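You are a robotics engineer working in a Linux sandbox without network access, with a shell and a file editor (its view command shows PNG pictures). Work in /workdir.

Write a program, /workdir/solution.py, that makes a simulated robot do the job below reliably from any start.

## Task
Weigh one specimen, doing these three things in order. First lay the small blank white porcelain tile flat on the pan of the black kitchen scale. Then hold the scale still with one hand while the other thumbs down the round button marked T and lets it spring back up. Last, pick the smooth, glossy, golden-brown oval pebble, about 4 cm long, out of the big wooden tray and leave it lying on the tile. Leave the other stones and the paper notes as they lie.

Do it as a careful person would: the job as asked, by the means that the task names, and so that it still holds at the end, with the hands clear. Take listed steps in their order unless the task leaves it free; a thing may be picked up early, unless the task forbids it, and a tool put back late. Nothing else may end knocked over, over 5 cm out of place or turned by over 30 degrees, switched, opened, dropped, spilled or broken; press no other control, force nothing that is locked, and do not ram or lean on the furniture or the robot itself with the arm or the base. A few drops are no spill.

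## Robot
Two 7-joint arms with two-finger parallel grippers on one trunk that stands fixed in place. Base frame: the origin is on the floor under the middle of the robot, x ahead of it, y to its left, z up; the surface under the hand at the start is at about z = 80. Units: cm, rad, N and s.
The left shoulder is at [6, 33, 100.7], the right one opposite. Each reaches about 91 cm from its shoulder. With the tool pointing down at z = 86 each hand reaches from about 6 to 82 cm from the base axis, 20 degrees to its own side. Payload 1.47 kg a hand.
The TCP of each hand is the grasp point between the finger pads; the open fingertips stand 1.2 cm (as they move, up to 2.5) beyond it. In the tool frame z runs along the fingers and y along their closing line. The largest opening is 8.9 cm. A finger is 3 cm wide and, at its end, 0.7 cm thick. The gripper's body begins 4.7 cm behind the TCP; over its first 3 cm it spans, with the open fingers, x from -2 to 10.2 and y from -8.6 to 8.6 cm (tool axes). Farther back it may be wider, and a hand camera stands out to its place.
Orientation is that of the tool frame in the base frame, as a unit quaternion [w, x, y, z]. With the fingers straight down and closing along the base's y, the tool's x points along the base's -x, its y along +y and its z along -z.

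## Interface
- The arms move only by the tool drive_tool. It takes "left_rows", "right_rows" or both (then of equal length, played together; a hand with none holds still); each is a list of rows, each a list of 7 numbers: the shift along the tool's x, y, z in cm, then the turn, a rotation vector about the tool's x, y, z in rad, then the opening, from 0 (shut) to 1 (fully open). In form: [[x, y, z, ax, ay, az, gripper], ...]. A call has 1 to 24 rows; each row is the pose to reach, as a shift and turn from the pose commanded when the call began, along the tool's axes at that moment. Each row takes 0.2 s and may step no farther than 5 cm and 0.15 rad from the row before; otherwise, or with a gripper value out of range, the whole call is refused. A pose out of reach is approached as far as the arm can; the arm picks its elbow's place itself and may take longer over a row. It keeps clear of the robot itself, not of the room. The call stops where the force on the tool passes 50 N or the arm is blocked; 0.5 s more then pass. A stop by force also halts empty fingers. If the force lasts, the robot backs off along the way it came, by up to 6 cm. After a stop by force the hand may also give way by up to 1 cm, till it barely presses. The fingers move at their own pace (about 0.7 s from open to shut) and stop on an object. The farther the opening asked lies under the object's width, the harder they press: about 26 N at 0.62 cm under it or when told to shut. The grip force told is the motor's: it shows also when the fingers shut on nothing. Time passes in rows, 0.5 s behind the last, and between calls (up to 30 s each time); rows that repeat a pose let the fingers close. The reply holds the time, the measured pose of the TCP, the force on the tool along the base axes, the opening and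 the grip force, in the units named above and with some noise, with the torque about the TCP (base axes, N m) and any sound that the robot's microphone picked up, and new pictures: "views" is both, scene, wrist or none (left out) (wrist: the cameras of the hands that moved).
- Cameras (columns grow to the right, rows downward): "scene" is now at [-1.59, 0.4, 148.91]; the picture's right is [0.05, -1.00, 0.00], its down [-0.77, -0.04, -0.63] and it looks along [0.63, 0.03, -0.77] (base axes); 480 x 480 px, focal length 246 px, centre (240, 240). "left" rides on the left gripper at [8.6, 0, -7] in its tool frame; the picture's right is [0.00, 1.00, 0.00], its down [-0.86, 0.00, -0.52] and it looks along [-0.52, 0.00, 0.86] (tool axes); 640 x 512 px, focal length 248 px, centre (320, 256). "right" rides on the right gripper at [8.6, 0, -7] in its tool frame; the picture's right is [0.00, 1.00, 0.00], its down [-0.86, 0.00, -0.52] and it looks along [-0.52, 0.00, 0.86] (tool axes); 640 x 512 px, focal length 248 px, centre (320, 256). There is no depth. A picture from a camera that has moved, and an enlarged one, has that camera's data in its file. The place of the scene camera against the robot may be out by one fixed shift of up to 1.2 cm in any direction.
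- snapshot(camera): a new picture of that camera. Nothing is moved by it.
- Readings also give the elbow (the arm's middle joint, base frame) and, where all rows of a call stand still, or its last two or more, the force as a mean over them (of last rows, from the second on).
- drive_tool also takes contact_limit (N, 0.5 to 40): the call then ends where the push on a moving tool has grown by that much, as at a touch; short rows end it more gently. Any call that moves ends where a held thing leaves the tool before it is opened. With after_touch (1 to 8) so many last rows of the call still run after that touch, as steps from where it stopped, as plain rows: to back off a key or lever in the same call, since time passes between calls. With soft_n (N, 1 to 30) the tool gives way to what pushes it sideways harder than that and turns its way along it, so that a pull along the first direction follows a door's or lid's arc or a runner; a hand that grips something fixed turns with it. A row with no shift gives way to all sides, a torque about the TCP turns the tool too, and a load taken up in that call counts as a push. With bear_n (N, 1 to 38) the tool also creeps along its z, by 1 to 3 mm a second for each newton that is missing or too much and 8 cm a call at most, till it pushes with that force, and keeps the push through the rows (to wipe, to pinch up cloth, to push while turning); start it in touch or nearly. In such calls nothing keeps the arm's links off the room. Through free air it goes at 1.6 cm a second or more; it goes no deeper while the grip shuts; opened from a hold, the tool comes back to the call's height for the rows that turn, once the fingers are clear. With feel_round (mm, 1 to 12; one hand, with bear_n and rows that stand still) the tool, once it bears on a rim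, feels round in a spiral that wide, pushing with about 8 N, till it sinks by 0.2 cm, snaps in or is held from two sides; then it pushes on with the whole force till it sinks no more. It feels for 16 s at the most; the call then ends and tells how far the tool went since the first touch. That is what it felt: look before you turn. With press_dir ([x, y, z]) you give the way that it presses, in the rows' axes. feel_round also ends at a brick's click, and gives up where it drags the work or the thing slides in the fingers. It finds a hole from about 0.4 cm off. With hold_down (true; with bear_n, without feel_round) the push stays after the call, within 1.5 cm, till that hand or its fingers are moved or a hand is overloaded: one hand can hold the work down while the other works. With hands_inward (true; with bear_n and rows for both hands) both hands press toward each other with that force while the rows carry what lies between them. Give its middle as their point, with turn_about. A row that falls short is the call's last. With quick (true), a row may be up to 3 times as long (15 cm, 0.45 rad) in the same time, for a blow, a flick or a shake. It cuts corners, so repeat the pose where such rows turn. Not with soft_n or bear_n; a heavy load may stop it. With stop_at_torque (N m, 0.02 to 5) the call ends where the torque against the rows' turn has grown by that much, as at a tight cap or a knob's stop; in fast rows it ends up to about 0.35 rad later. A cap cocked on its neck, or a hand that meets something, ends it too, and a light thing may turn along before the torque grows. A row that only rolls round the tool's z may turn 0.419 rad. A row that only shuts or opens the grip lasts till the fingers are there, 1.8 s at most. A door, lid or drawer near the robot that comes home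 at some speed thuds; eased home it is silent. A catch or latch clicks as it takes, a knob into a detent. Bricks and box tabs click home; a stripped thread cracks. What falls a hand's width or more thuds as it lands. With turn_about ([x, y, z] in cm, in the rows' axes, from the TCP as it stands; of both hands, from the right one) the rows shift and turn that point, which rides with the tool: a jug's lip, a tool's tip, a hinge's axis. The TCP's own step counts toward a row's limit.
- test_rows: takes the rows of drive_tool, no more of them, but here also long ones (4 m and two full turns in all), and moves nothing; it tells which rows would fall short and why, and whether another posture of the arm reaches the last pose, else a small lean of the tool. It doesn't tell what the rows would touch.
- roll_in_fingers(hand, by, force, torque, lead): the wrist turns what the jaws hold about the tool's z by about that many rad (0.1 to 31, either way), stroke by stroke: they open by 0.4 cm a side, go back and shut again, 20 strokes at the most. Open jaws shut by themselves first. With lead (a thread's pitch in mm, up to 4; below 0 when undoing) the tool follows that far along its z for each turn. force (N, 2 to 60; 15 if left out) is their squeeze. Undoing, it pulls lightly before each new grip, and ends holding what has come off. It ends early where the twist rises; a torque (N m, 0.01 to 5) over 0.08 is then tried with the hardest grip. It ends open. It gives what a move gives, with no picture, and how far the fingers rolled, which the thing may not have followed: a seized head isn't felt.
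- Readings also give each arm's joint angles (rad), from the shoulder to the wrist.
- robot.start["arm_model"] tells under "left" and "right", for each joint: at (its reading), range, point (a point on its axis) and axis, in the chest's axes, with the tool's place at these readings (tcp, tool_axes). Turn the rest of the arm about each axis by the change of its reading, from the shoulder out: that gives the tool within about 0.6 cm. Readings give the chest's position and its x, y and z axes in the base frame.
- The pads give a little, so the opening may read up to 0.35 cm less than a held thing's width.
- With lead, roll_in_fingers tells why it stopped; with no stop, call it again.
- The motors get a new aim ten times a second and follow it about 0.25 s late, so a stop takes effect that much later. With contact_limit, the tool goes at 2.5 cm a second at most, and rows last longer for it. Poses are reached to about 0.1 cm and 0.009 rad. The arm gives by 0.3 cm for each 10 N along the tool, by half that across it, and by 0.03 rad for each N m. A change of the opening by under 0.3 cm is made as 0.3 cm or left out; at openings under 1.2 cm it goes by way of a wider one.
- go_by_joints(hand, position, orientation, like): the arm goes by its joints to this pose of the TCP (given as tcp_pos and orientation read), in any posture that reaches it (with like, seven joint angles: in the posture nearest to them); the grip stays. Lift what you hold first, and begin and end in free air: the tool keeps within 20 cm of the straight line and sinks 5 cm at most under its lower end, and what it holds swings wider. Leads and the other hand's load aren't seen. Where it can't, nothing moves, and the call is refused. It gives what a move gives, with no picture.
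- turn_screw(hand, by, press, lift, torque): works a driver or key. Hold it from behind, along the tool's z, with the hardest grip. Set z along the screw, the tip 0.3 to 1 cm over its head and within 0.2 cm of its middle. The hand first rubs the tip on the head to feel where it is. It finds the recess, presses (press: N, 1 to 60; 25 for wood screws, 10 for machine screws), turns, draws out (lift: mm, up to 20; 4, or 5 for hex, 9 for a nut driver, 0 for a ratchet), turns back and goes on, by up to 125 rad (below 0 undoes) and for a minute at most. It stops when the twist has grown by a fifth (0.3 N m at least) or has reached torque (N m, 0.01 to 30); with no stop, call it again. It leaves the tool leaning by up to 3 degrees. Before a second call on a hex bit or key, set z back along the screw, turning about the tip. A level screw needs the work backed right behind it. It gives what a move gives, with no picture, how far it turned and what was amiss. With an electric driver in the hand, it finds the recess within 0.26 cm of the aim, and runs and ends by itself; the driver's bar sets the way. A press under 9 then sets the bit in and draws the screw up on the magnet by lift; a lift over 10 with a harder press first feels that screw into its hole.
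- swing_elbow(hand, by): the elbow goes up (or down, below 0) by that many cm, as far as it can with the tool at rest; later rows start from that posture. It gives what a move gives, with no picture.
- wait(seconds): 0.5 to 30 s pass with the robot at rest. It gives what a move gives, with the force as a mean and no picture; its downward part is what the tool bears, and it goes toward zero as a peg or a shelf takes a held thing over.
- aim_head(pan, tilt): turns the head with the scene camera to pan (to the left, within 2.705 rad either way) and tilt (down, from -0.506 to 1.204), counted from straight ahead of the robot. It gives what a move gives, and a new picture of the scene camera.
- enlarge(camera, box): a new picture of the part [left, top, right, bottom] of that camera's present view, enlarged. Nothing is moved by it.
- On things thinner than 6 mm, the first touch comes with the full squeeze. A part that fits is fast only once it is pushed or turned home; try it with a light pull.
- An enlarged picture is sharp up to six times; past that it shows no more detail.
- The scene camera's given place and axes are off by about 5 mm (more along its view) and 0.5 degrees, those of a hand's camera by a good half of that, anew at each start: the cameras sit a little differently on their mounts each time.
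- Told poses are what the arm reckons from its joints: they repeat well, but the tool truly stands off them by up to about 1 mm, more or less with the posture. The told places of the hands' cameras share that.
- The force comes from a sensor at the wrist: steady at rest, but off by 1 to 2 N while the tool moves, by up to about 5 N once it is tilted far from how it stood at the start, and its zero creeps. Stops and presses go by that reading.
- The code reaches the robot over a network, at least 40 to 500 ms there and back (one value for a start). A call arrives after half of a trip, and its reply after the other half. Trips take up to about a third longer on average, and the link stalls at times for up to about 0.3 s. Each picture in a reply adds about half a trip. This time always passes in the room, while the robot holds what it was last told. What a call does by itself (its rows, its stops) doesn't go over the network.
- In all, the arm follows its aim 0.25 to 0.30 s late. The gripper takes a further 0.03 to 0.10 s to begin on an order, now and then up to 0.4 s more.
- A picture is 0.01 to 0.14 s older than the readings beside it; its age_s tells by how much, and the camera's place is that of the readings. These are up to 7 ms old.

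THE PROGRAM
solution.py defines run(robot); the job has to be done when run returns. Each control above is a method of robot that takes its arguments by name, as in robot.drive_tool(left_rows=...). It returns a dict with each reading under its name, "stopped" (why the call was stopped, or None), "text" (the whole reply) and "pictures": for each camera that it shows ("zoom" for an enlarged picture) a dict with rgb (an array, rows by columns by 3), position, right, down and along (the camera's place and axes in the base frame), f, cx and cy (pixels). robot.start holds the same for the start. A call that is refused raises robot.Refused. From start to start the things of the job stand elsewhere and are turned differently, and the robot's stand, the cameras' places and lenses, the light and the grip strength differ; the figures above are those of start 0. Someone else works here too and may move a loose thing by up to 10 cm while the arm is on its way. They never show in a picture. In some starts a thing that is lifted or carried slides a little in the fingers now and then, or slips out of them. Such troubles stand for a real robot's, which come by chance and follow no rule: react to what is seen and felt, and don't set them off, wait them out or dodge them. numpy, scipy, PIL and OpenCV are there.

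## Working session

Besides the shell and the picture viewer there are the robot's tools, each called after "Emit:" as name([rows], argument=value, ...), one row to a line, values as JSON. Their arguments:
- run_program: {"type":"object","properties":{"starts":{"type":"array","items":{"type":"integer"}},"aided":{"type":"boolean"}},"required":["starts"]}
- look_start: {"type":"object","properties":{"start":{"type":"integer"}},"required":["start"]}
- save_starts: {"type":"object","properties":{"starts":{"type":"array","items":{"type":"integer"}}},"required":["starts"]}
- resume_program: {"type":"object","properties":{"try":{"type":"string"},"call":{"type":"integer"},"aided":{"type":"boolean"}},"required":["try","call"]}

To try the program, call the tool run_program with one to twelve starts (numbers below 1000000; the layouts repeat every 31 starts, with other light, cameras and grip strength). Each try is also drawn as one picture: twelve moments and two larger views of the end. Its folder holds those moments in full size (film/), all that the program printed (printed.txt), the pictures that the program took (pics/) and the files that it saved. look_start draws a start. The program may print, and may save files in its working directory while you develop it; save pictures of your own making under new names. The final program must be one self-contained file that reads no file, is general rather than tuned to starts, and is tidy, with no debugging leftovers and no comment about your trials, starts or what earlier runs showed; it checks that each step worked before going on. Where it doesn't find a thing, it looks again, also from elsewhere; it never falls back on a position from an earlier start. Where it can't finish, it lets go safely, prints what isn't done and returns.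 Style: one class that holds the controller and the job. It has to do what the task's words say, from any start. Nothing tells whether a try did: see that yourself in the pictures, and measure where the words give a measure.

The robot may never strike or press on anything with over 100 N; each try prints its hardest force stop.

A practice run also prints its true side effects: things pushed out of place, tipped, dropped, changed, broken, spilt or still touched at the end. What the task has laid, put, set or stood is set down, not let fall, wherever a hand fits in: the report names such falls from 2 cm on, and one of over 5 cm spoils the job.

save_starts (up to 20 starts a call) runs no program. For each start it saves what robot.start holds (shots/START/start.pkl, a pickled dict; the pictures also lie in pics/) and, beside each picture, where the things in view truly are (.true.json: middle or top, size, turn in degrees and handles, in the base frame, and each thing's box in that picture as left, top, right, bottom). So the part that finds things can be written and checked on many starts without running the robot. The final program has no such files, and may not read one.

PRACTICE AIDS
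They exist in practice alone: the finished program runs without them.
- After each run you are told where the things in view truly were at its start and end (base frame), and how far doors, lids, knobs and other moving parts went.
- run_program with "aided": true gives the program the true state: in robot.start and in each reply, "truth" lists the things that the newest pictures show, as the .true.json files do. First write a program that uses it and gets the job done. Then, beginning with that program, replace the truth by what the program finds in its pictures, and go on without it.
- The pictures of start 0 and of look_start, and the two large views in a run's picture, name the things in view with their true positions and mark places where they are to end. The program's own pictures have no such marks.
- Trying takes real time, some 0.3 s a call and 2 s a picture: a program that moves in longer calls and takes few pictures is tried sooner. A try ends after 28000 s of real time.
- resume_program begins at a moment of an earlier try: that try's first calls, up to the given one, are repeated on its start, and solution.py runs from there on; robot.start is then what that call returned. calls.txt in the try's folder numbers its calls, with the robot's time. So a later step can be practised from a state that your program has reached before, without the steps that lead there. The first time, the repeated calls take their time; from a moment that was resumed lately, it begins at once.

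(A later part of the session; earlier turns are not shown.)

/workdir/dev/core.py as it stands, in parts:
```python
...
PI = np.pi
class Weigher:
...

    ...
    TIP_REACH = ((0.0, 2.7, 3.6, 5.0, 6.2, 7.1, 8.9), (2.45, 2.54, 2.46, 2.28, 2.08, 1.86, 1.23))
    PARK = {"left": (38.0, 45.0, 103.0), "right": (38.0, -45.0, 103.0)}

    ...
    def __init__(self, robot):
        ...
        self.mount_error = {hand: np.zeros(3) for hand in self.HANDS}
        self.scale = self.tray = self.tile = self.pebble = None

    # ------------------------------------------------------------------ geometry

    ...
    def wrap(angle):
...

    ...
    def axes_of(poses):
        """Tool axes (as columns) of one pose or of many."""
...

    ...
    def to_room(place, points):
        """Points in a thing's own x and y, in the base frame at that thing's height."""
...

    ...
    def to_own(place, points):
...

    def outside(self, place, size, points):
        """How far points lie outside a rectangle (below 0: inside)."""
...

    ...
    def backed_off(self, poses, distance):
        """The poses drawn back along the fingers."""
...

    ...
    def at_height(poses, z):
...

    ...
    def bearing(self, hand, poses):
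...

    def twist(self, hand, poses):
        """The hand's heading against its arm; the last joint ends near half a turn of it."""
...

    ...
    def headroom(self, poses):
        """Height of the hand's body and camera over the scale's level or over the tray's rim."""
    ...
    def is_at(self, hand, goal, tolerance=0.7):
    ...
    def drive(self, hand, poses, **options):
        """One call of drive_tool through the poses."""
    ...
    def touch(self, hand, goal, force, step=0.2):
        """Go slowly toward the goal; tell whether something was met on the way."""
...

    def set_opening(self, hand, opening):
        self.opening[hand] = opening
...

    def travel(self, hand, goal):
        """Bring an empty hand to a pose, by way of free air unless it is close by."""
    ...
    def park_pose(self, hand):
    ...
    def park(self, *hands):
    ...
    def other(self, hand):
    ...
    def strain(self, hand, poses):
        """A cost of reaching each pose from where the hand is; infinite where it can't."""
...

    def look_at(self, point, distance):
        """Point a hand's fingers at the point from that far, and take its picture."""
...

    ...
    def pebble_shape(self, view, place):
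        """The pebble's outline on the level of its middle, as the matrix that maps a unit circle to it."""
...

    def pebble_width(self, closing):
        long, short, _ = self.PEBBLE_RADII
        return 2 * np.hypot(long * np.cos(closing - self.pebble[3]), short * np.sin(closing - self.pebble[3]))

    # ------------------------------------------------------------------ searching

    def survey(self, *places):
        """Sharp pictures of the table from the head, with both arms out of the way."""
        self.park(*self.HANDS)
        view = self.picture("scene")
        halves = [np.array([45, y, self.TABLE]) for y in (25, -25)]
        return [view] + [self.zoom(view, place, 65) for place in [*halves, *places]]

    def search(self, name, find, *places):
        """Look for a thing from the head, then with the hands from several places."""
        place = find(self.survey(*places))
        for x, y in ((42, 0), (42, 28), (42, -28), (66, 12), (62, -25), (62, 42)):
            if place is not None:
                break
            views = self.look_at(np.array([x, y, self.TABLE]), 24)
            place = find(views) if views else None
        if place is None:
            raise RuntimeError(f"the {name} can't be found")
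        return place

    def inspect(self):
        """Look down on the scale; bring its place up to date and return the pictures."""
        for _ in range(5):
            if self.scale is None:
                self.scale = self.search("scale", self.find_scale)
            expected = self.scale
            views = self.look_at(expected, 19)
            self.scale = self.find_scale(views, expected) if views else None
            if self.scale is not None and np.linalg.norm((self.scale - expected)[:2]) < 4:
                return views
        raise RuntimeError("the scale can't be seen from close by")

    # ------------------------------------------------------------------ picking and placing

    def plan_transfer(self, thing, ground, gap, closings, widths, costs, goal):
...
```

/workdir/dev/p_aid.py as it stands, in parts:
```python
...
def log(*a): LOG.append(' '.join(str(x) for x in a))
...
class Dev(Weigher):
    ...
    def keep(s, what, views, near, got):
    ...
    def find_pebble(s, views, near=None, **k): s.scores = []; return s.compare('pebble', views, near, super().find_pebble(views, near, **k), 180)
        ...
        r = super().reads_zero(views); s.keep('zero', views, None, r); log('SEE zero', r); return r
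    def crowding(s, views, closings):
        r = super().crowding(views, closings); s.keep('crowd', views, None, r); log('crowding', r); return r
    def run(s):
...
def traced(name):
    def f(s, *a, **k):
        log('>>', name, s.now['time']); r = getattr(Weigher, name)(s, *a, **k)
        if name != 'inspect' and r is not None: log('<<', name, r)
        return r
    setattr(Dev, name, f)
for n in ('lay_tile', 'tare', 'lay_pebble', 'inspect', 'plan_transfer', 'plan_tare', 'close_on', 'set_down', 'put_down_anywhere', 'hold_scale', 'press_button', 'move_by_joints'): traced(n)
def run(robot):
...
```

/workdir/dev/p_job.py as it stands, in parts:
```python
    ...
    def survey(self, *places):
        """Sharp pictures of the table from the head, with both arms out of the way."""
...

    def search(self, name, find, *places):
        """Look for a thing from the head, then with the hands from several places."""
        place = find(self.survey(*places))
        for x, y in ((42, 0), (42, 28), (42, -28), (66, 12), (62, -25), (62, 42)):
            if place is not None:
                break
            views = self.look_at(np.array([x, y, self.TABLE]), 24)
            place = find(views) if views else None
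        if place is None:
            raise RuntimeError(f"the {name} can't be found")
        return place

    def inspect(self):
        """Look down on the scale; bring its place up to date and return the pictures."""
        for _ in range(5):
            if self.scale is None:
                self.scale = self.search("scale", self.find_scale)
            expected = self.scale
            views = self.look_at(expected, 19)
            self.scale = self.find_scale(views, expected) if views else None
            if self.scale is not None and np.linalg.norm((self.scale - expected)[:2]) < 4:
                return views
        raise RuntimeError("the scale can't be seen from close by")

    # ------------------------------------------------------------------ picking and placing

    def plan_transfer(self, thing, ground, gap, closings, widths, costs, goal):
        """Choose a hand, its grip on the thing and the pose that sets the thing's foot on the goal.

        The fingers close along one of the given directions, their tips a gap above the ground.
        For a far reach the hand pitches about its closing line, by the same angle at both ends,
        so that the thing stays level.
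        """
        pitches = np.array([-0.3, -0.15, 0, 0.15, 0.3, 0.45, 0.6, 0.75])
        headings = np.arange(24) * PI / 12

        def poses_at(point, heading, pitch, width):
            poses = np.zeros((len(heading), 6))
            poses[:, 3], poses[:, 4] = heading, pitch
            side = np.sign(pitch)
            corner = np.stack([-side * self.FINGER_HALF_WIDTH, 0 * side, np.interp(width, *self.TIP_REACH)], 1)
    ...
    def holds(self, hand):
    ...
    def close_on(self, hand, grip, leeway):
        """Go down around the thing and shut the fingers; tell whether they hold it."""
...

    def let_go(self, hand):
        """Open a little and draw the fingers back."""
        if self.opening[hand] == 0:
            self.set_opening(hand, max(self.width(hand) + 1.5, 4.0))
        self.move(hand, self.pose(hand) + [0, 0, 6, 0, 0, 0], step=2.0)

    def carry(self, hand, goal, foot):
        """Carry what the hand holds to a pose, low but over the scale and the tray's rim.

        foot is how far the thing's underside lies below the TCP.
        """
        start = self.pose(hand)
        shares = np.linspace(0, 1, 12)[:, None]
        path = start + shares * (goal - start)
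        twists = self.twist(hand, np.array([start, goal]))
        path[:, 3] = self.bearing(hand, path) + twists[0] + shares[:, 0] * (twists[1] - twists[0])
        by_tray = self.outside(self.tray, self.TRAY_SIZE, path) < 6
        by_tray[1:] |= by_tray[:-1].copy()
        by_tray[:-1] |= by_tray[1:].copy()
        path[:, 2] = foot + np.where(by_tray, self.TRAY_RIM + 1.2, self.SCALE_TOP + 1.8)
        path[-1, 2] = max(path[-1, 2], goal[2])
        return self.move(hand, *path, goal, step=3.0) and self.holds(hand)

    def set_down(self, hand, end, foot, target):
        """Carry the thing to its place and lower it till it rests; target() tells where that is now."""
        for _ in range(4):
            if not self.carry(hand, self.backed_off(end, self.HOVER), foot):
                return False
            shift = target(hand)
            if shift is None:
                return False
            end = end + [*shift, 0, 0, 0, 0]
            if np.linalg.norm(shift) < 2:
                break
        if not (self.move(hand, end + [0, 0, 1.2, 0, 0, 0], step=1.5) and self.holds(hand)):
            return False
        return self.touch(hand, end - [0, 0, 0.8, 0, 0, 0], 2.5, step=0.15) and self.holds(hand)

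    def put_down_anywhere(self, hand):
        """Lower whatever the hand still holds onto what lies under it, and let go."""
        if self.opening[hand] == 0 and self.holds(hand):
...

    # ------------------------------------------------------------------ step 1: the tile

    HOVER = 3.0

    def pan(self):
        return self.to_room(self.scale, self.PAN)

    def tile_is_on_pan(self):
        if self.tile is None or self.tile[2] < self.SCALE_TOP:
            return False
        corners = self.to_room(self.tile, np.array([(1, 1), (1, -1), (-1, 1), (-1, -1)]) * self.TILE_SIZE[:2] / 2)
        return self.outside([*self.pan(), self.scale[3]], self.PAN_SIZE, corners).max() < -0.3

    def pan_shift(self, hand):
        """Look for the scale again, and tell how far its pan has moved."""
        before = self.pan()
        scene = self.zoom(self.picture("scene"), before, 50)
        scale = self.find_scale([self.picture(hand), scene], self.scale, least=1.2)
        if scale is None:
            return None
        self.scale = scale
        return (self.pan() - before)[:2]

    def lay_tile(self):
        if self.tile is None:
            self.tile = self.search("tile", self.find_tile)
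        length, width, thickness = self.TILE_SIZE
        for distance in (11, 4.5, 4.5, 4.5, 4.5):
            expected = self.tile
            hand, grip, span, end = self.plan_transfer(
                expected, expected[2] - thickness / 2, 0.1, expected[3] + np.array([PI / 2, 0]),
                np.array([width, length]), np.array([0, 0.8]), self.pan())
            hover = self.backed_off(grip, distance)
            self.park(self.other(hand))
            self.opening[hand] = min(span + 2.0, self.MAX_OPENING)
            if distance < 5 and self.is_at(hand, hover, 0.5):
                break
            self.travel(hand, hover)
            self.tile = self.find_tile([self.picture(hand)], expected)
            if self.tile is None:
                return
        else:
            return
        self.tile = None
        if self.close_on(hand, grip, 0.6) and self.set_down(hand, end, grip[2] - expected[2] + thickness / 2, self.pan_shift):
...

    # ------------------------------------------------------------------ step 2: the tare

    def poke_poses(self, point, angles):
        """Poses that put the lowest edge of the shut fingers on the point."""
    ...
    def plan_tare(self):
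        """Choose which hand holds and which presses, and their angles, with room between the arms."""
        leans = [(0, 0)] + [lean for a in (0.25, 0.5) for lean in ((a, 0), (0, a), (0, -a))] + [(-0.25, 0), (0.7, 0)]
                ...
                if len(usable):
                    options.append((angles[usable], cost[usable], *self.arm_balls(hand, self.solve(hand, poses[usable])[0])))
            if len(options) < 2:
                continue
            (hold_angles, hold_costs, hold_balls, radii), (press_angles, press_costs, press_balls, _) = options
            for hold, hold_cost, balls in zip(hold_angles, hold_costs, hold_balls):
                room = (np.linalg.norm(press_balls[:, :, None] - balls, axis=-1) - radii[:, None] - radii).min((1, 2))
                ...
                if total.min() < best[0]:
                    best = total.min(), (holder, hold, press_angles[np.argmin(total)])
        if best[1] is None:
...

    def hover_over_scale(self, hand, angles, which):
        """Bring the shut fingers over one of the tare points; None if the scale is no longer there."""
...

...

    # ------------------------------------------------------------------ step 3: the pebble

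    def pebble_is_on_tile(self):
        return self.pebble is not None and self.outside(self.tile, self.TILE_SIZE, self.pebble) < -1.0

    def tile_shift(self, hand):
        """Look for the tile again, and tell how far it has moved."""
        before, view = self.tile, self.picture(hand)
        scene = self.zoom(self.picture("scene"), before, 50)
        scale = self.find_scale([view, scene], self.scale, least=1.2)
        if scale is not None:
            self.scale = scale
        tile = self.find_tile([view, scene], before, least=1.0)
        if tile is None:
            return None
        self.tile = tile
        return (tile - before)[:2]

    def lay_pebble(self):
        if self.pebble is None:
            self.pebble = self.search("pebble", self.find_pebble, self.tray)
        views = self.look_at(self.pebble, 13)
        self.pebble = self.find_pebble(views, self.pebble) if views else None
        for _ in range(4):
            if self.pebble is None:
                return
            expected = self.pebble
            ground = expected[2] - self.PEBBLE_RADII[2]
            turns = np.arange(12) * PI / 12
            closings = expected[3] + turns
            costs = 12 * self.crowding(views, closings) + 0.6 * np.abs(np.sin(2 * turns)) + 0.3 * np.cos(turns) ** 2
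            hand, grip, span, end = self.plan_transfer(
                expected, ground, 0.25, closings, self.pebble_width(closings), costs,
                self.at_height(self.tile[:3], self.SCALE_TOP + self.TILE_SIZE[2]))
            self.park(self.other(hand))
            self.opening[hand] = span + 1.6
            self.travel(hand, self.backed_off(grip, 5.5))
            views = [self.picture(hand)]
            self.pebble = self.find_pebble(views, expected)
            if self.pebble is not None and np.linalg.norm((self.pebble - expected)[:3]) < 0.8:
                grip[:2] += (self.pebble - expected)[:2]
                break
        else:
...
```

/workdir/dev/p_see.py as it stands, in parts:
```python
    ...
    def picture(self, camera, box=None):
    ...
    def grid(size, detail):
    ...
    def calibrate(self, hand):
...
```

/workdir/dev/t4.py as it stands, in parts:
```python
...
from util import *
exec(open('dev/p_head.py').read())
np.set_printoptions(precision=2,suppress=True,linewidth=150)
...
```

View /workdir/dev/m.png

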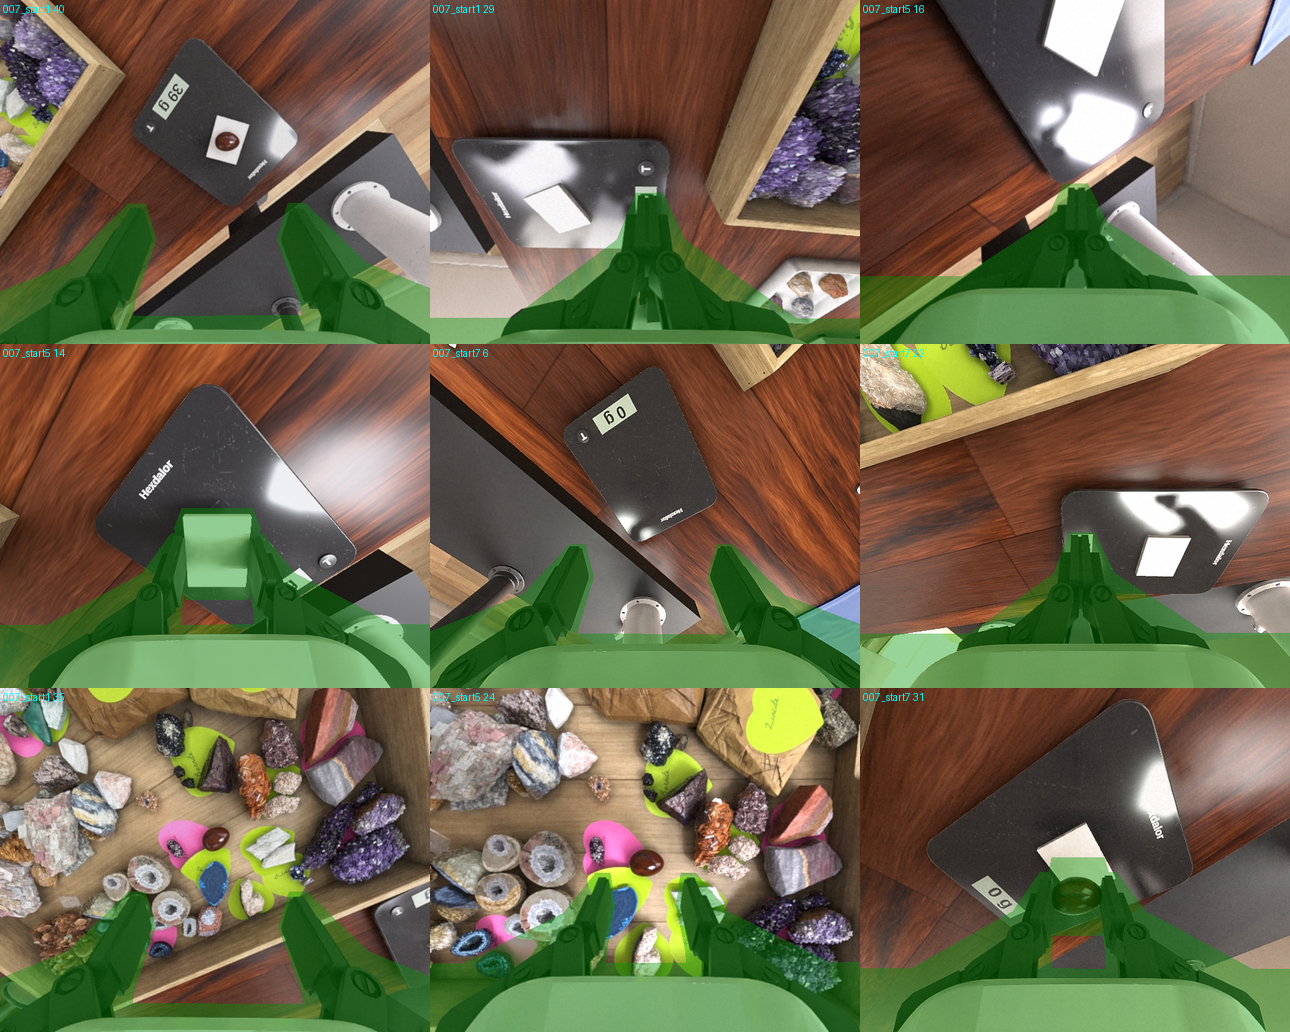

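```bash
cd /workdir && python3 - <<'E'
import re
p='dev/p_move.py'; s=open(p).read()
i=s.index('    def look_at(')
s=s[:i]+'''    def easiest(self, poses, costs):
        """The hand and the pose that cost the least, strain included; None if none is reached."""
        totals = np.array([self.strain(hand, poses) + costs for hand in self.HANDS])
        which, best = np.unravel_index(np.argmin(totals), totals.shape)
        return (self.HANDS[which], poses[best]) if np.isfinite(totals[which, best]) else None

    def looks(self, point, distance, count=3):
        """Pictures of a point by a hand that points at it from that far, each from a new side."""
        poses = np.array([[*point[:3], heading, pitch, 0] for heading in np.arange(24) * PI / 12
                          for pitch in (-0.2, 0, 0.2, 0.4, 0.6, 0.8, 1.0)])
        poses = self.backed_off(poses, distance)
        costs = 2 * np.abs(poses[:, 4] - 0.2) + np.where(self.headroom(poses) > 6, 0, np.inf)
        for _ in range(count):
            choice = self.easiest(poses, costs)
            if choice is None:
                return
            hand, pose = choice
            self.park(self.other(hand))
            self.opening[hand] = self.MAX_OPENING
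            self.travel(hand, pose)
            yield [self.picture(hand)]
            costs[np.abs(self.wrap(poses[:, 3] - pose[3])) < 1.2] = np.inf
'''
s=s.replace('''    def set_opening(self''','''    def bear_down(self, hand, poses, force, **options):
        """Go through the poses while pushing straight down with that force."""
        down = self.axes_of(self.pose(hand)).T @ [0, 0, -1]
        self.drive(hand, poses, bear_n=force, press_dir=down.tolist(), **options)

    def set_opening(self''')
open(p,'w').write(s)

p='dev/p_head.py'; s=open(p).read()
s=s.replace('''        self.scale = self.tray = self.tile = self.pebble = None
''','''        self.scale = self.tray = self.tile = self.pebble = None
        self.done = 0
''')
s=s.replace('''    PARK = {''','''    UP = np.array([0, 0, 1.0, 0, 0, 0])
    PARK = {''')
open(p,'w').write(s)

p='dev/p_peb.py'; s=open(p).read()
i=s.index('    def crowding(')
s=s[:i]+'''    def pebble_width(self, closing):
        long, short, _ = self.PEBBLE_RADII
        return 2 * np.hypot(long * np.cos(closing - self.pebble[3]), short * np.sin(closing - self.pebble[3]))

    # ------------------------------------------------------------------ room for the fingers

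    def other_stones(self, view, window, size, detail):
        """Where the tray shows neither its floor, nor a paper note, nor the pebble."""
        colours, shown = self.top_view([view], window, size, detail)
        red, green, blue = np.moveaxis(colours, -1, 0)
        note = (green - blue > 0.9) & (green > red - 0.1) | (red - green > 0.45) & (blue > green + 0.1)
        wood = (np.abs(red - green - 0.22) < 0.14) & (np.abs(green - blue - 0.42) < 0.27)
        grain = cv2.blur(np.abs(green - cv2.GaussianBlur(green, (0, 0), 1.5)), (5, 5))
        stones = cv2.morphologyEx((~(note | wood & (grain < 0.05)) & shown).astype(np.uint8), cv2.MORPH_OPEN, np.ones((4, 4)))
        ray = self.pebble[:3] - view["position"]
        seen_at = self.pebble[:2] - ray[:2] / ray[2] * (self.pebble[2] - window[2])
        offsets = self.to_room(window, self.grid(size, detail))[..., :2] - seen_at
        return stones * (np.linalg.norm(offsets @ np.linalg.inv(self.pebble_shape(view, self.pebble)).T, axis=-1) > 1.3)

    def crowding(self, thing, closings, widths, room, view=None):
        """For each direction of the closing line, the share of the fingers' room that is taken."""
        ground, size, detail = self.ground_at(thing), (14, 14), 8
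        window = np.array([*thing[:2], ground, 0])
        points = self.to_room(window, self.grid(size, detail))
        blocked = 1.0 * (np.abs(self.outside(self.tray, self.TRAY_SIZE, points) + 0.4) < 0.9)
        if ground == self.TABLE:
            blocked += self.outside(self.scale, self.SCALE_SIZE, points) < 0.2
        elif ground == self.SCALE_TOP:
            blocked += np.linalg.norm(self.to_own(self.scale, points) - self.BUTTON, axis=-1) < 1.1
        elif view is not None:
            blocked += self.other_stones(view, window, size, detail)
        if view is not None:
            blocked += 0.2 * (self.outside(self.tile, self.TILE_SIZE, points) < 0.2)
        shares = []
        for closing, width in zip(closings, widths):
            along, across = np.abs(np.moveaxis(self.to_own([*thing[:3], closing], points), -1, 0))
            shares.append(blocked[(along > width / 2) & (along < width / 2 + room) & (across < self.FINGER_HALF_WIDTH + 0.3)].mean())
        return np.array(shares)
'''
open(p,'w').write(s)

p='dev/p_job.py'; s=open(p).read()
def between(a,b,new):
    global s
    i=s.index(a); j=s.index(b,i) if b else len(s); s=s[:i]+new+s[j:]
between('    def search(','    # ------------------------------------------------------------------ picking','''    def search(self, name, find, *places):
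        """Look for a thing from the head, then with the hands from several places."""
        place = find(self.survey(*places))
        for x, y in ((42, 0), (42, 28), (42, -28), (66, 12), (62, -25), (62, 42)):
            if place is None:
                place = self.look_for(find, np.array([x, y, self.TABLE]), 24, 1)[0]
        if place is None:
            raise RuntimeError(f"the {name} can't be found")
        return place

    def look_for(self, find, point, distance, count):
        """Look at a point from so many sides until the thing is found near it; its place and the pictures."""
        for views in self.looks(point, distance, count):
            place = find(views, point)
            if place is not None:
                return place, views
        return None, []

    def scale_views(self):
        """Pictures of the scale from above and from other sides; each brings its place up to date."""
        for _ in range(5):
            if self.scale is None:
                self.scale = self.search("scale", self.find_scale)
            expected, seen = self.scale, False
            for views in self.looks(expected, 19):
                scale = self.find_scale(views, expected)
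                if scale is not None:
                    self.scale = scale
                    if np.linalg.norm((scale - expected)[:2]) > 4:
                        break
                    seen = True
                    yield views
            else:
                if seen:
                    return
                self.scale = None
        raise RuntimeError("the scale can't be seen from close by")

    def follow_scale(self, view):
        """Tell whether the scale is in the picture, and take over its place if it has been moved."""
        scale = self.find_scale([view], self.scale, least=1.2)
        if scale is not None and np.abs(self.to_own(self.scale, self.to_room(scale, self.BUTTON)) - self.BUTTON).max() > 0.8:
            self.scale = scale
        return scale is not None

''')
between('    def let_go(','    # ------------------------------------------------------------------ step 1','''    def let_go(self, hand):
        """Open a little and draw the fingers back."""
        if self.opening[hand] == 0 and self.holds(hand):
            self.set_opening(hand, self.width(hand) + 1.5)
        self.move(hand, self.pose(hand) + 6 * self.UP, step=2.0)

    def carry(self, hand, goal, foot):
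        """Carry what the hand holds to a pose, low but over the scale and the tray's rim.

        foot is how far the thing's underside lies below the TCP.
        """
        start = self.pose(hand)
        shares = np.linspace(0, 1, 12)[:, None]
        path = start + shares * (goal - start)
        twists = self.twist(hand, np.array([start, goal]))
        path[:, 3] = self.bearing(hand, path) + twists[0] + shares[:, 0] * (twists[1] - twists[0])
        by_tray = self.outside(self.tray, self.TRAY_SIZE, path) < 6
        by_tray[1:] |= by_tray[:-1].copy()
        by_tray[:-1] |= by_tray[1:].copy()
        path[:, 2] = foot + np.where(by_tray, self.TRAY_RIM + 1.2, self.SCALE_TOP + 1.8)
        path[-1, 2] = max(path[-1, 2], goal[2])
        return self.move(hand, *path, goal, step=3.0) and self.holds(hand)

    def set_down(self, hand, end, foot, goal, locate):
        """Carry the thing to its goal and lower it till it rests; locate(view) tells where the goal is now.

        The hand first stops short of the goal, where its load doesn't hide the goal from its camera.
        """
        short_of = np.array([-4 * np.cos(end[3]), -4 * np.sin(end[3]), 1.8, 0, 0, 0])
        for _ in range(4):
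            if not self.carry(hand, end + short_of, foot):
                return False
            before, goal = goal, locate(self.picture(hand))
            if goal is None:
                return False
            end = end + [*(goal - before)[:2], 0, 0, 0, 0]
            if np.linalg.norm((goal - before)[:2]) < 2:
                break
        if not (self.move(hand, end + 1.2 * self.UP, step=1.5) and self.holds(hand)):
            return False
        return self.touch(hand, end - 0.8 * self.UP, 2.5, step=0.15) and self.holds(hand)

    def put_down_anywhere(self, hand):
        """Lower whatever the hand still holds onto what lies under it, and let go."""
        if self.opening[hand] == 0 and self.holds(hand):
            self.touch(hand, self.at_height(self.pose(hand), self.TABLE + 1.5), 2.5, step=0.3)
        self.let_go(hand)

    def transfer(self, hand, grip, ground, end, goal, locate):
        """Grip the thing and set it down on its goal; tell whether that went well, by the feel."""
        placed = self.close_on(hand, grip, 0.6) and self.set_down(hand, end, grip[2] - ground, goal, locate)
        if placed:
            self.let_go(hand)
        else:
            self.put_down_anywhere(hand)
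        return placed

''')
between('    HOVER = 3.0','    # ------------------------------------------------------------------ step 2','''    def pan(self):
        return self.to_room(self.scale, self.PAN)

    def locate_pan(self, view):
        return self.pan() if self.follow_scale(view) else None

    def tile_corners(self):
        return self.to_room(self.tile, np.array([(1, 1), (1, -1), (-1, 1), (-1, -1)]) * self.TILE_SIZE[:2] / 2)

    def tile_is_on_pan(self, margin):
        if self.tile is None or self.tile[2] < self.SCALE_TOP:
            return False
        return self.outside([*self.pan(), self.scale[3]], self.PAN_SIZE, self.tile_corners()).max() < -margin

    def tile_leans_on_scale(self):
        points = self.to_room(self.tile, self.grid(self.TILE_SIZE[:2], 4))
        return self.outside(self.scale, self.SCALE_SIZE, self.tile) > -0.7 > self.outside(self.scale, self.SCALE_SIZE, points).min() - 0.6

    def draw_tile_clear(self):
        """Draw the tile away from the scale with a fingertip, till it lies flat with room around it."""
        own = self.to_own(self.scale, self.tile)
        side = np.eye(2)[np.argmax(np.abs(own) - np.array(self.SCALE_SIZE) / 2)] * np.sign(own)
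        outward = self.to_room([0, 0, 0, self.scale[3]], side)
        way = outward + [0, np.copysign(1, outward[1]), 0]
        angles = np.array([(np.arctan2(outward[1], outward[0]) + turn, pitch, 0) for turn in (-PI / 2, PI / 2) for pitch in (0, 0.25)])
        poses = self.poke_poses(self.at_height(self.tile[:3] + 0.8 * outward, self.TABLE), angles)
        choice = self.easiest(poses, 3 * poses[:, 4] + np.where(self.headroom(poses) > 0, 0, np.inf))
        if choice is None:
            raise RuntimeError("the tile lies where it can't be gripped")
        hand, pose = choice
        self.park(self.other(hand))
        self.opening[hand] = 0
        self.travel(hand, pose + 5 * self.UP)
        self.set_opening(hand, 0)
        if self.touch(hand, pose + 0.3 * self.UP, 2.5, step=0.3):
            shifts = np.outer(np.linspace(0, 6, 24), [*way / np.linalg.norm(way), 0, 0, 0])
            self.bear_down(hand, self.pose(hand) + shifts, 4)
        self.let_go(hand)

    def lay_tile(self):
        """Go to the tile, looking again on the way, and take it to the pan."""
        if self.tile is None:
            self.tile = self.search("tile", self.find_tile)
        length, width, thickness = self.TILE_SIZE
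        widths = np.array([width, length])
        for distance in (11, 4.5, 4.5, 4.5, 4.5):
            closings, ground = self.tile[3] + np.array([PI / 2, 0]), self.tile[2] - thickness / 2
            crowding = self.crowding(self.tile, closings, widths, 2.3)
            hemmed_in = self.tile_leans_on_scale() or ground == self.TABLE and crowding.min() > 0
            if hemmed_in and distance < 5:
                self.draw_tile_clear()
                return False
            hand, grip, span, end = self.plan_transfer(
                self.tile, ground, 0.1, closings, widths, [0, 0.8] + 3 * (crowding > 0) + 10 * crowding, self.pan())
            hover = self.backed_off(grip, distance)
            self.park(self.other(hand))
            self.opening[hand] = span + 2.0
            if distance < 5 and self.is_at(hand, hover, 0.5):
                return self.transfer(hand, grip, ground, end, self.pan(), self.locate_pan)
            self.travel(hand, hover)
            expected, self.tile = self.tile, self.find_tile([self.picture(hand)], self.tile)
            if self.tile is None:
                self.tile = self.look_for(self.find_tile, expected, 13, 3)[0]
            if self.tile is None:
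                break
        return False

''')
between('    def hover_over_scale(','    # ------------------------------------------------------------------ step 3','''    def hover_over_scale(self, hand, pose):
        """Bring the shut fingers over a pose on the scale; tell whether the scale is still under them."""
        before = self.scale
        self.opening[hand] = 0
        if not self.travel(hand, self.backed_off(pose, 6)):
            return False
        self.set_opening(hand, 0)
        self.follow_scale(self.picture(hand))
        return self.scale is before

    def hold_scale(self, hand, pose):
        """Press the scale onto the table, and keep the push."""
        self.move(hand, pose + self.UP, step=2.0)
        if not self.touch(hand, pose - 0.7 * self.UP, 3) or abs(self.pose(hand)[2] - pose[2]) > 0.5:
            return False
        self.bear_down(hand, np.tile(self.pose(hand), (4, 1)), 10, hold_down=True)
        return self.now[f"{hand}_force"][2] > 5

    def press_button(self, hand, pose, force):
        """Push the button down to its stop and let it come up again; tell whether it was met."""
        self.move(hand, pose + self.UP, step=2.0)
        met = self.touch(hand, pose - (0.6 + 0.05 * force) * self.UP, force, step=0.15)
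        self.move(hand, pose + 2 * self.UP, step=0.7)
        return met

    def tare(self, force):
        """Hold the scale with one hand and press its button with the other."""
        holder, hold, press = self.plan_tare()
        presser = self.other(holder)
        self.park(presser)
        pressed = (self.hover_over_scale(holder, hold) and self.hold_scale(holder, hold)
                   and self.hover_over_scale(presser, press) and self.now[f"{holder}_force"][2] > 5
                   and self.press_button(presser, press, force))
        for hand in (presser, holder):
            if self.pose(hand)[2] < self.TRAY_RIM + 4:
                self.move(hand, self.backed_off(self.pose(hand), 4), step=1.5)
        return pressed

''')
s=s.replace("options.append((angles[usable], cost[usable]","options.append((poses[usable], cost[usable]").replace("(hold_angles, hold_costs, hold_balls, radii), (press_angles, press_costs","(holds, hold_costs, hold_balls, radii), (presses, press_costs").replace("zip(hold_angles, hold_costs","zip(holds, hold_costs").replace("press_angles[np.argmin(total)]","presses[np.argmin(total)]").replace("and their angles, with room","and their poses, with room")
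between('    def pebble_is_on_tile(',None,'''    def pebble_is_on_tile(self):
        return self.pebble is not None and self.outside(self.tile, self.TILE_SIZE, self.pebble) < -1.0

    def tile_top(self):
        return self.at_height(self.tile[:3], self.SCALE_TOP + self.TILE_SIZE[2])

    def locate_tile(self, view):
        """Where the tile's top is now; a tile that can't be made out is taken to have stayed on its pan."""
        on_scale = self.to_own(self.scale, self.tile)
        self.follow_scale(view)
        tile = self.find_tile([view], self.tile)
        self.tile = np.array([*self.to_room(self.scale, on_scale)[:2], *self.tile[2:]]) if tile is None else tile
        return self.tile_top()

    def lay_pebble(self):
        """Go to the pebble, looking again on the way, and take it to the tile."""
        if self.pebble is None:
            self.pebble = self.search("pebble", self.find_pebble, self.tray)
        self.pebble, views = self.look_for(self.find_pebble, self.pebble, 13, 3)
        for _ in range(4):
            if self.pebble is None:
                break
            expected, ground = self.pebble, self.pebble[2] - self.PEBBLE_RADII[2]
            turns = np.arange(12) * PI / 12
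            closings = expected[3] + turns
            widths = self.pebble_width(closings)
            costs = (12 * self.crowding(expected, closings, widths, 1.8, views[0])
                     + 0.6 * np.abs(np.sin(2 * turns)) + 0.3 * np.cos(turns) ** 2)
            hand, grip, span, end = self.plan_transfer(expected, ground, 0.25, closings, widths, costs, self.tile_top())
            self.park(self.other(hand))
            self.opening[hand] = span + 1.6
            self.travel(hand, self.backed_off(grip, 5.5))
            views = [self.picture(hand)]
            self.pebble = self.find_pebble(views, expected)
            if self.pebble is not None and np.linalg.norm((self.pebble - expected)[:3]) < 0.8:
                grip[:2] += (self.pebble - expected)[:2]
                self.move(hand, grip + 3.5 * self.UP, step=2.0)
                return self.transfer(hand, grip, ground, end, self.tile_top(), self.locate_tile)
        return False

    # ------------------------------------------------------------------ the job

    def get_ready(self):
        for hand in self.HANDS:
            self.calibrate(hand)
        self.park(*self.HANDS)
        self.now = self.robot.aim_head(pan=0.0, tilt=0.9)
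        views = self.survey()
        self.tray = self.find_tray(views)
        if self.tray is None:
            raise RuntimeError("the tray can't be found")
        self.scale = self.find_scale(views)

    def steps_seen(self, views, felt):
        """How many steps the pictures show as done; the tare counts only once the button was pressed."""
        self.tile = self.find_tile(views, self.scale)
        if not self.tile_is_on_pan(0 if felt else 1.0):
            return 0
        if self.done < 2:
            return 2 if felt == 2 and self.reads_zero(views) else 1
        self.pebble = self.find_pebble(views, self.scale)
        return 3 if self.pebble_is_on_tile() else 2

    def check(self, felt):
        """Look at the scale until it shows as many steps done as the hands have felt."""
        for views in self.scale_views():
            seen = self.steps_seen(views, felt)
            if seen >= felt:
                break
        self.done = seen

    def work(self):
        """Do the next step that isn't done yet, and check the scale after each."""
        self.get_ready()
        self.check(0)
        force = 22.0
        for _ in range(20):
            if self.done == 0:
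                self.check(int(self.lay_tile()))
            elif self.done == 1:
                pressed = self.tare(force)
                force = min(force + 7 * pressed, 38)
                self.check(1 + pressed)
            else:
                self.check(2 + self.lay_pebble())
            if self.done == 3:
                return
        raise RuntimeError("too many tries")

    def run(self):
        try:
            self.work()
        except (RuntimeError, self.robot.Refused) as trouble:
            steps = ("lay the tile on the pan", "tare the scale", "lay the pebble on the tile")
            print(f"Stopped: {trouble}. Not done: {'; '.join(steps[self.done:])}.")
            for hand in self.HANDS:
                if not self.is_at(hand, self.park_pose(hand)):
                    self.put_down_anywhere(hand)
        else:
            print("Done: the pebble lies on the tile, on the tared scale.")
        self.park(*self.HANDS)
''')
open(p,'w').write(s)

p='dev/p_aid.py'; s=open(p).read()
s=s.replace("def crowding(s, views, closings):\n        r = super().crowding(views, closings); s.keep('crowd', views, None, r); log('crowding', r); return r",
"""def crowding(s, thing, closings, widths, room, view=None):
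        r = super().crowding(thing, closings, widths, room, view)
        if view is not None: s.keep('crowd', [view], thing, r)
        log('crowding', r); return r
    drops = None
    def carry(s, hand, goal, foot):
        if s.drops is None:
            s.rng = np.random.default_rng(int(abs(s.robot.start['left_tcp_pos'][0]) * 1000) + SEED)
            s.drops = {k: list(v) for k, v in DROPS.items()}
        what = 'pebble' if s.done == 2 else 'tile'
        if s.drops.get(what): s.dropping = s.drops[what].pop(0)
        r = super().carry(hand, goal, foot); s.dropping = None
        return r
    dropping = None
    def move(s, hand, *goals, **k):
        if s.dropping is None: return super().move(hand, *goals, **k)
        kind, s.dropping = s.dropping, None
        G = np.array(goals); t = np.linspace(0, len(G) - 1, 300)
        P = np.stack([np.interp(t, np.arange(len(G)), c) for c in G.T], 1); P[:, 3] = np.interp(t, np.arange(len(G)), np.unwrap(G[:, 3]))
        out, tray = s.outside(s.scale, s.SCALE_SIZE, P), s.outside(s.tray, s.TRAY_SIZE, P)
        ok = {'edge': (out > -0.3) & (out < 2.5), 'table': (out > 2) & (tray > 2), 'tray': (tray < -2) & (t > 0.7), 'scale': out < -1.5, 'any': t > 0.3}[kind]
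        if not ok.any(): return super().move(hand, *goals, **k)
        i = s.rng.choice(np.flatnonzero(ok))
        if not super().move(hand, *G[:int(t[i]) + 1], P[i], **k): return False
        log('DROP', kind, P[i]); s.set_opening(hand, s.width(hand) + 1.5); s.set_opening(hand, 0)
        return False
    def looks(s, point, distance, count=3):
        if not EXTRA or s.done < 2: yield from super().looks(point, distance, count); return
        all_views = list(super().looks(point, distance, 2))
        for v in all_views[:-1]: s.keep('extra', v, point, None)
        yield from all_views[::-1]""")
s=s.replace("'inspect', 'plan_transfer'","'check', 'draw_tile_clear', 'plan_transfer'").replace("if name != 'inspect' and r is not None: log('<<', name, r)","if r is not None: log('<<', name, r)\n        if name == 'check': log('DONE', s.done)")
s=s.replace("log('>>', name, s.now['time']);","log('>>', name, s.now['time'], a if name == 'check' else '');")
open(p,'w').write(s)
E
cat > dev/build.sh <<'E'
#!/bin/bash
# usage: build.sh final | dev | cheat ["DROPS={...};EXTRA=True"]
cd /workdir/dev
cat p_head.py p_move.py p_see.py p_peb.py p_job.py > core.py
case $1 in
 final) cat core.py p_run.py > ../solution.py;;
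 dev) (cat core.py; echo "CHEAT=False;DROPS={};EXTRA=False;SEED=0"; echo "$2"; cat p_aid.py) > ../solution.py;;
 cheat) (cat core.py; echo "CHEAT=True;DROPS={};EXTRA=False;SEED=0"; echo "$2"; cat p_aid.py) > ../solution.py;;
esac
python3 -m py_compile ../solution.py && echo built $1
E
cat > dev/lg.sh <<'E'
#!/bin/bash
# usage: lg.sh run-glob regex [width]
for d in /workdir/runs/$1; do echo "== $(basename $d)"; sed -e 's/ q \[[^]]*\]//' -e 's/; the commanded.*//' -e 's/np.float64//' $d/log.txt | grep -E "$2" | cut -c1-${3:-170}; done
E
chmod +x dev/lg.sh; dev/build.sh cheat "DROPS={'tile':['edge'],'pebble':['table']};EXTRA=True"
```

```text
built cheat
```

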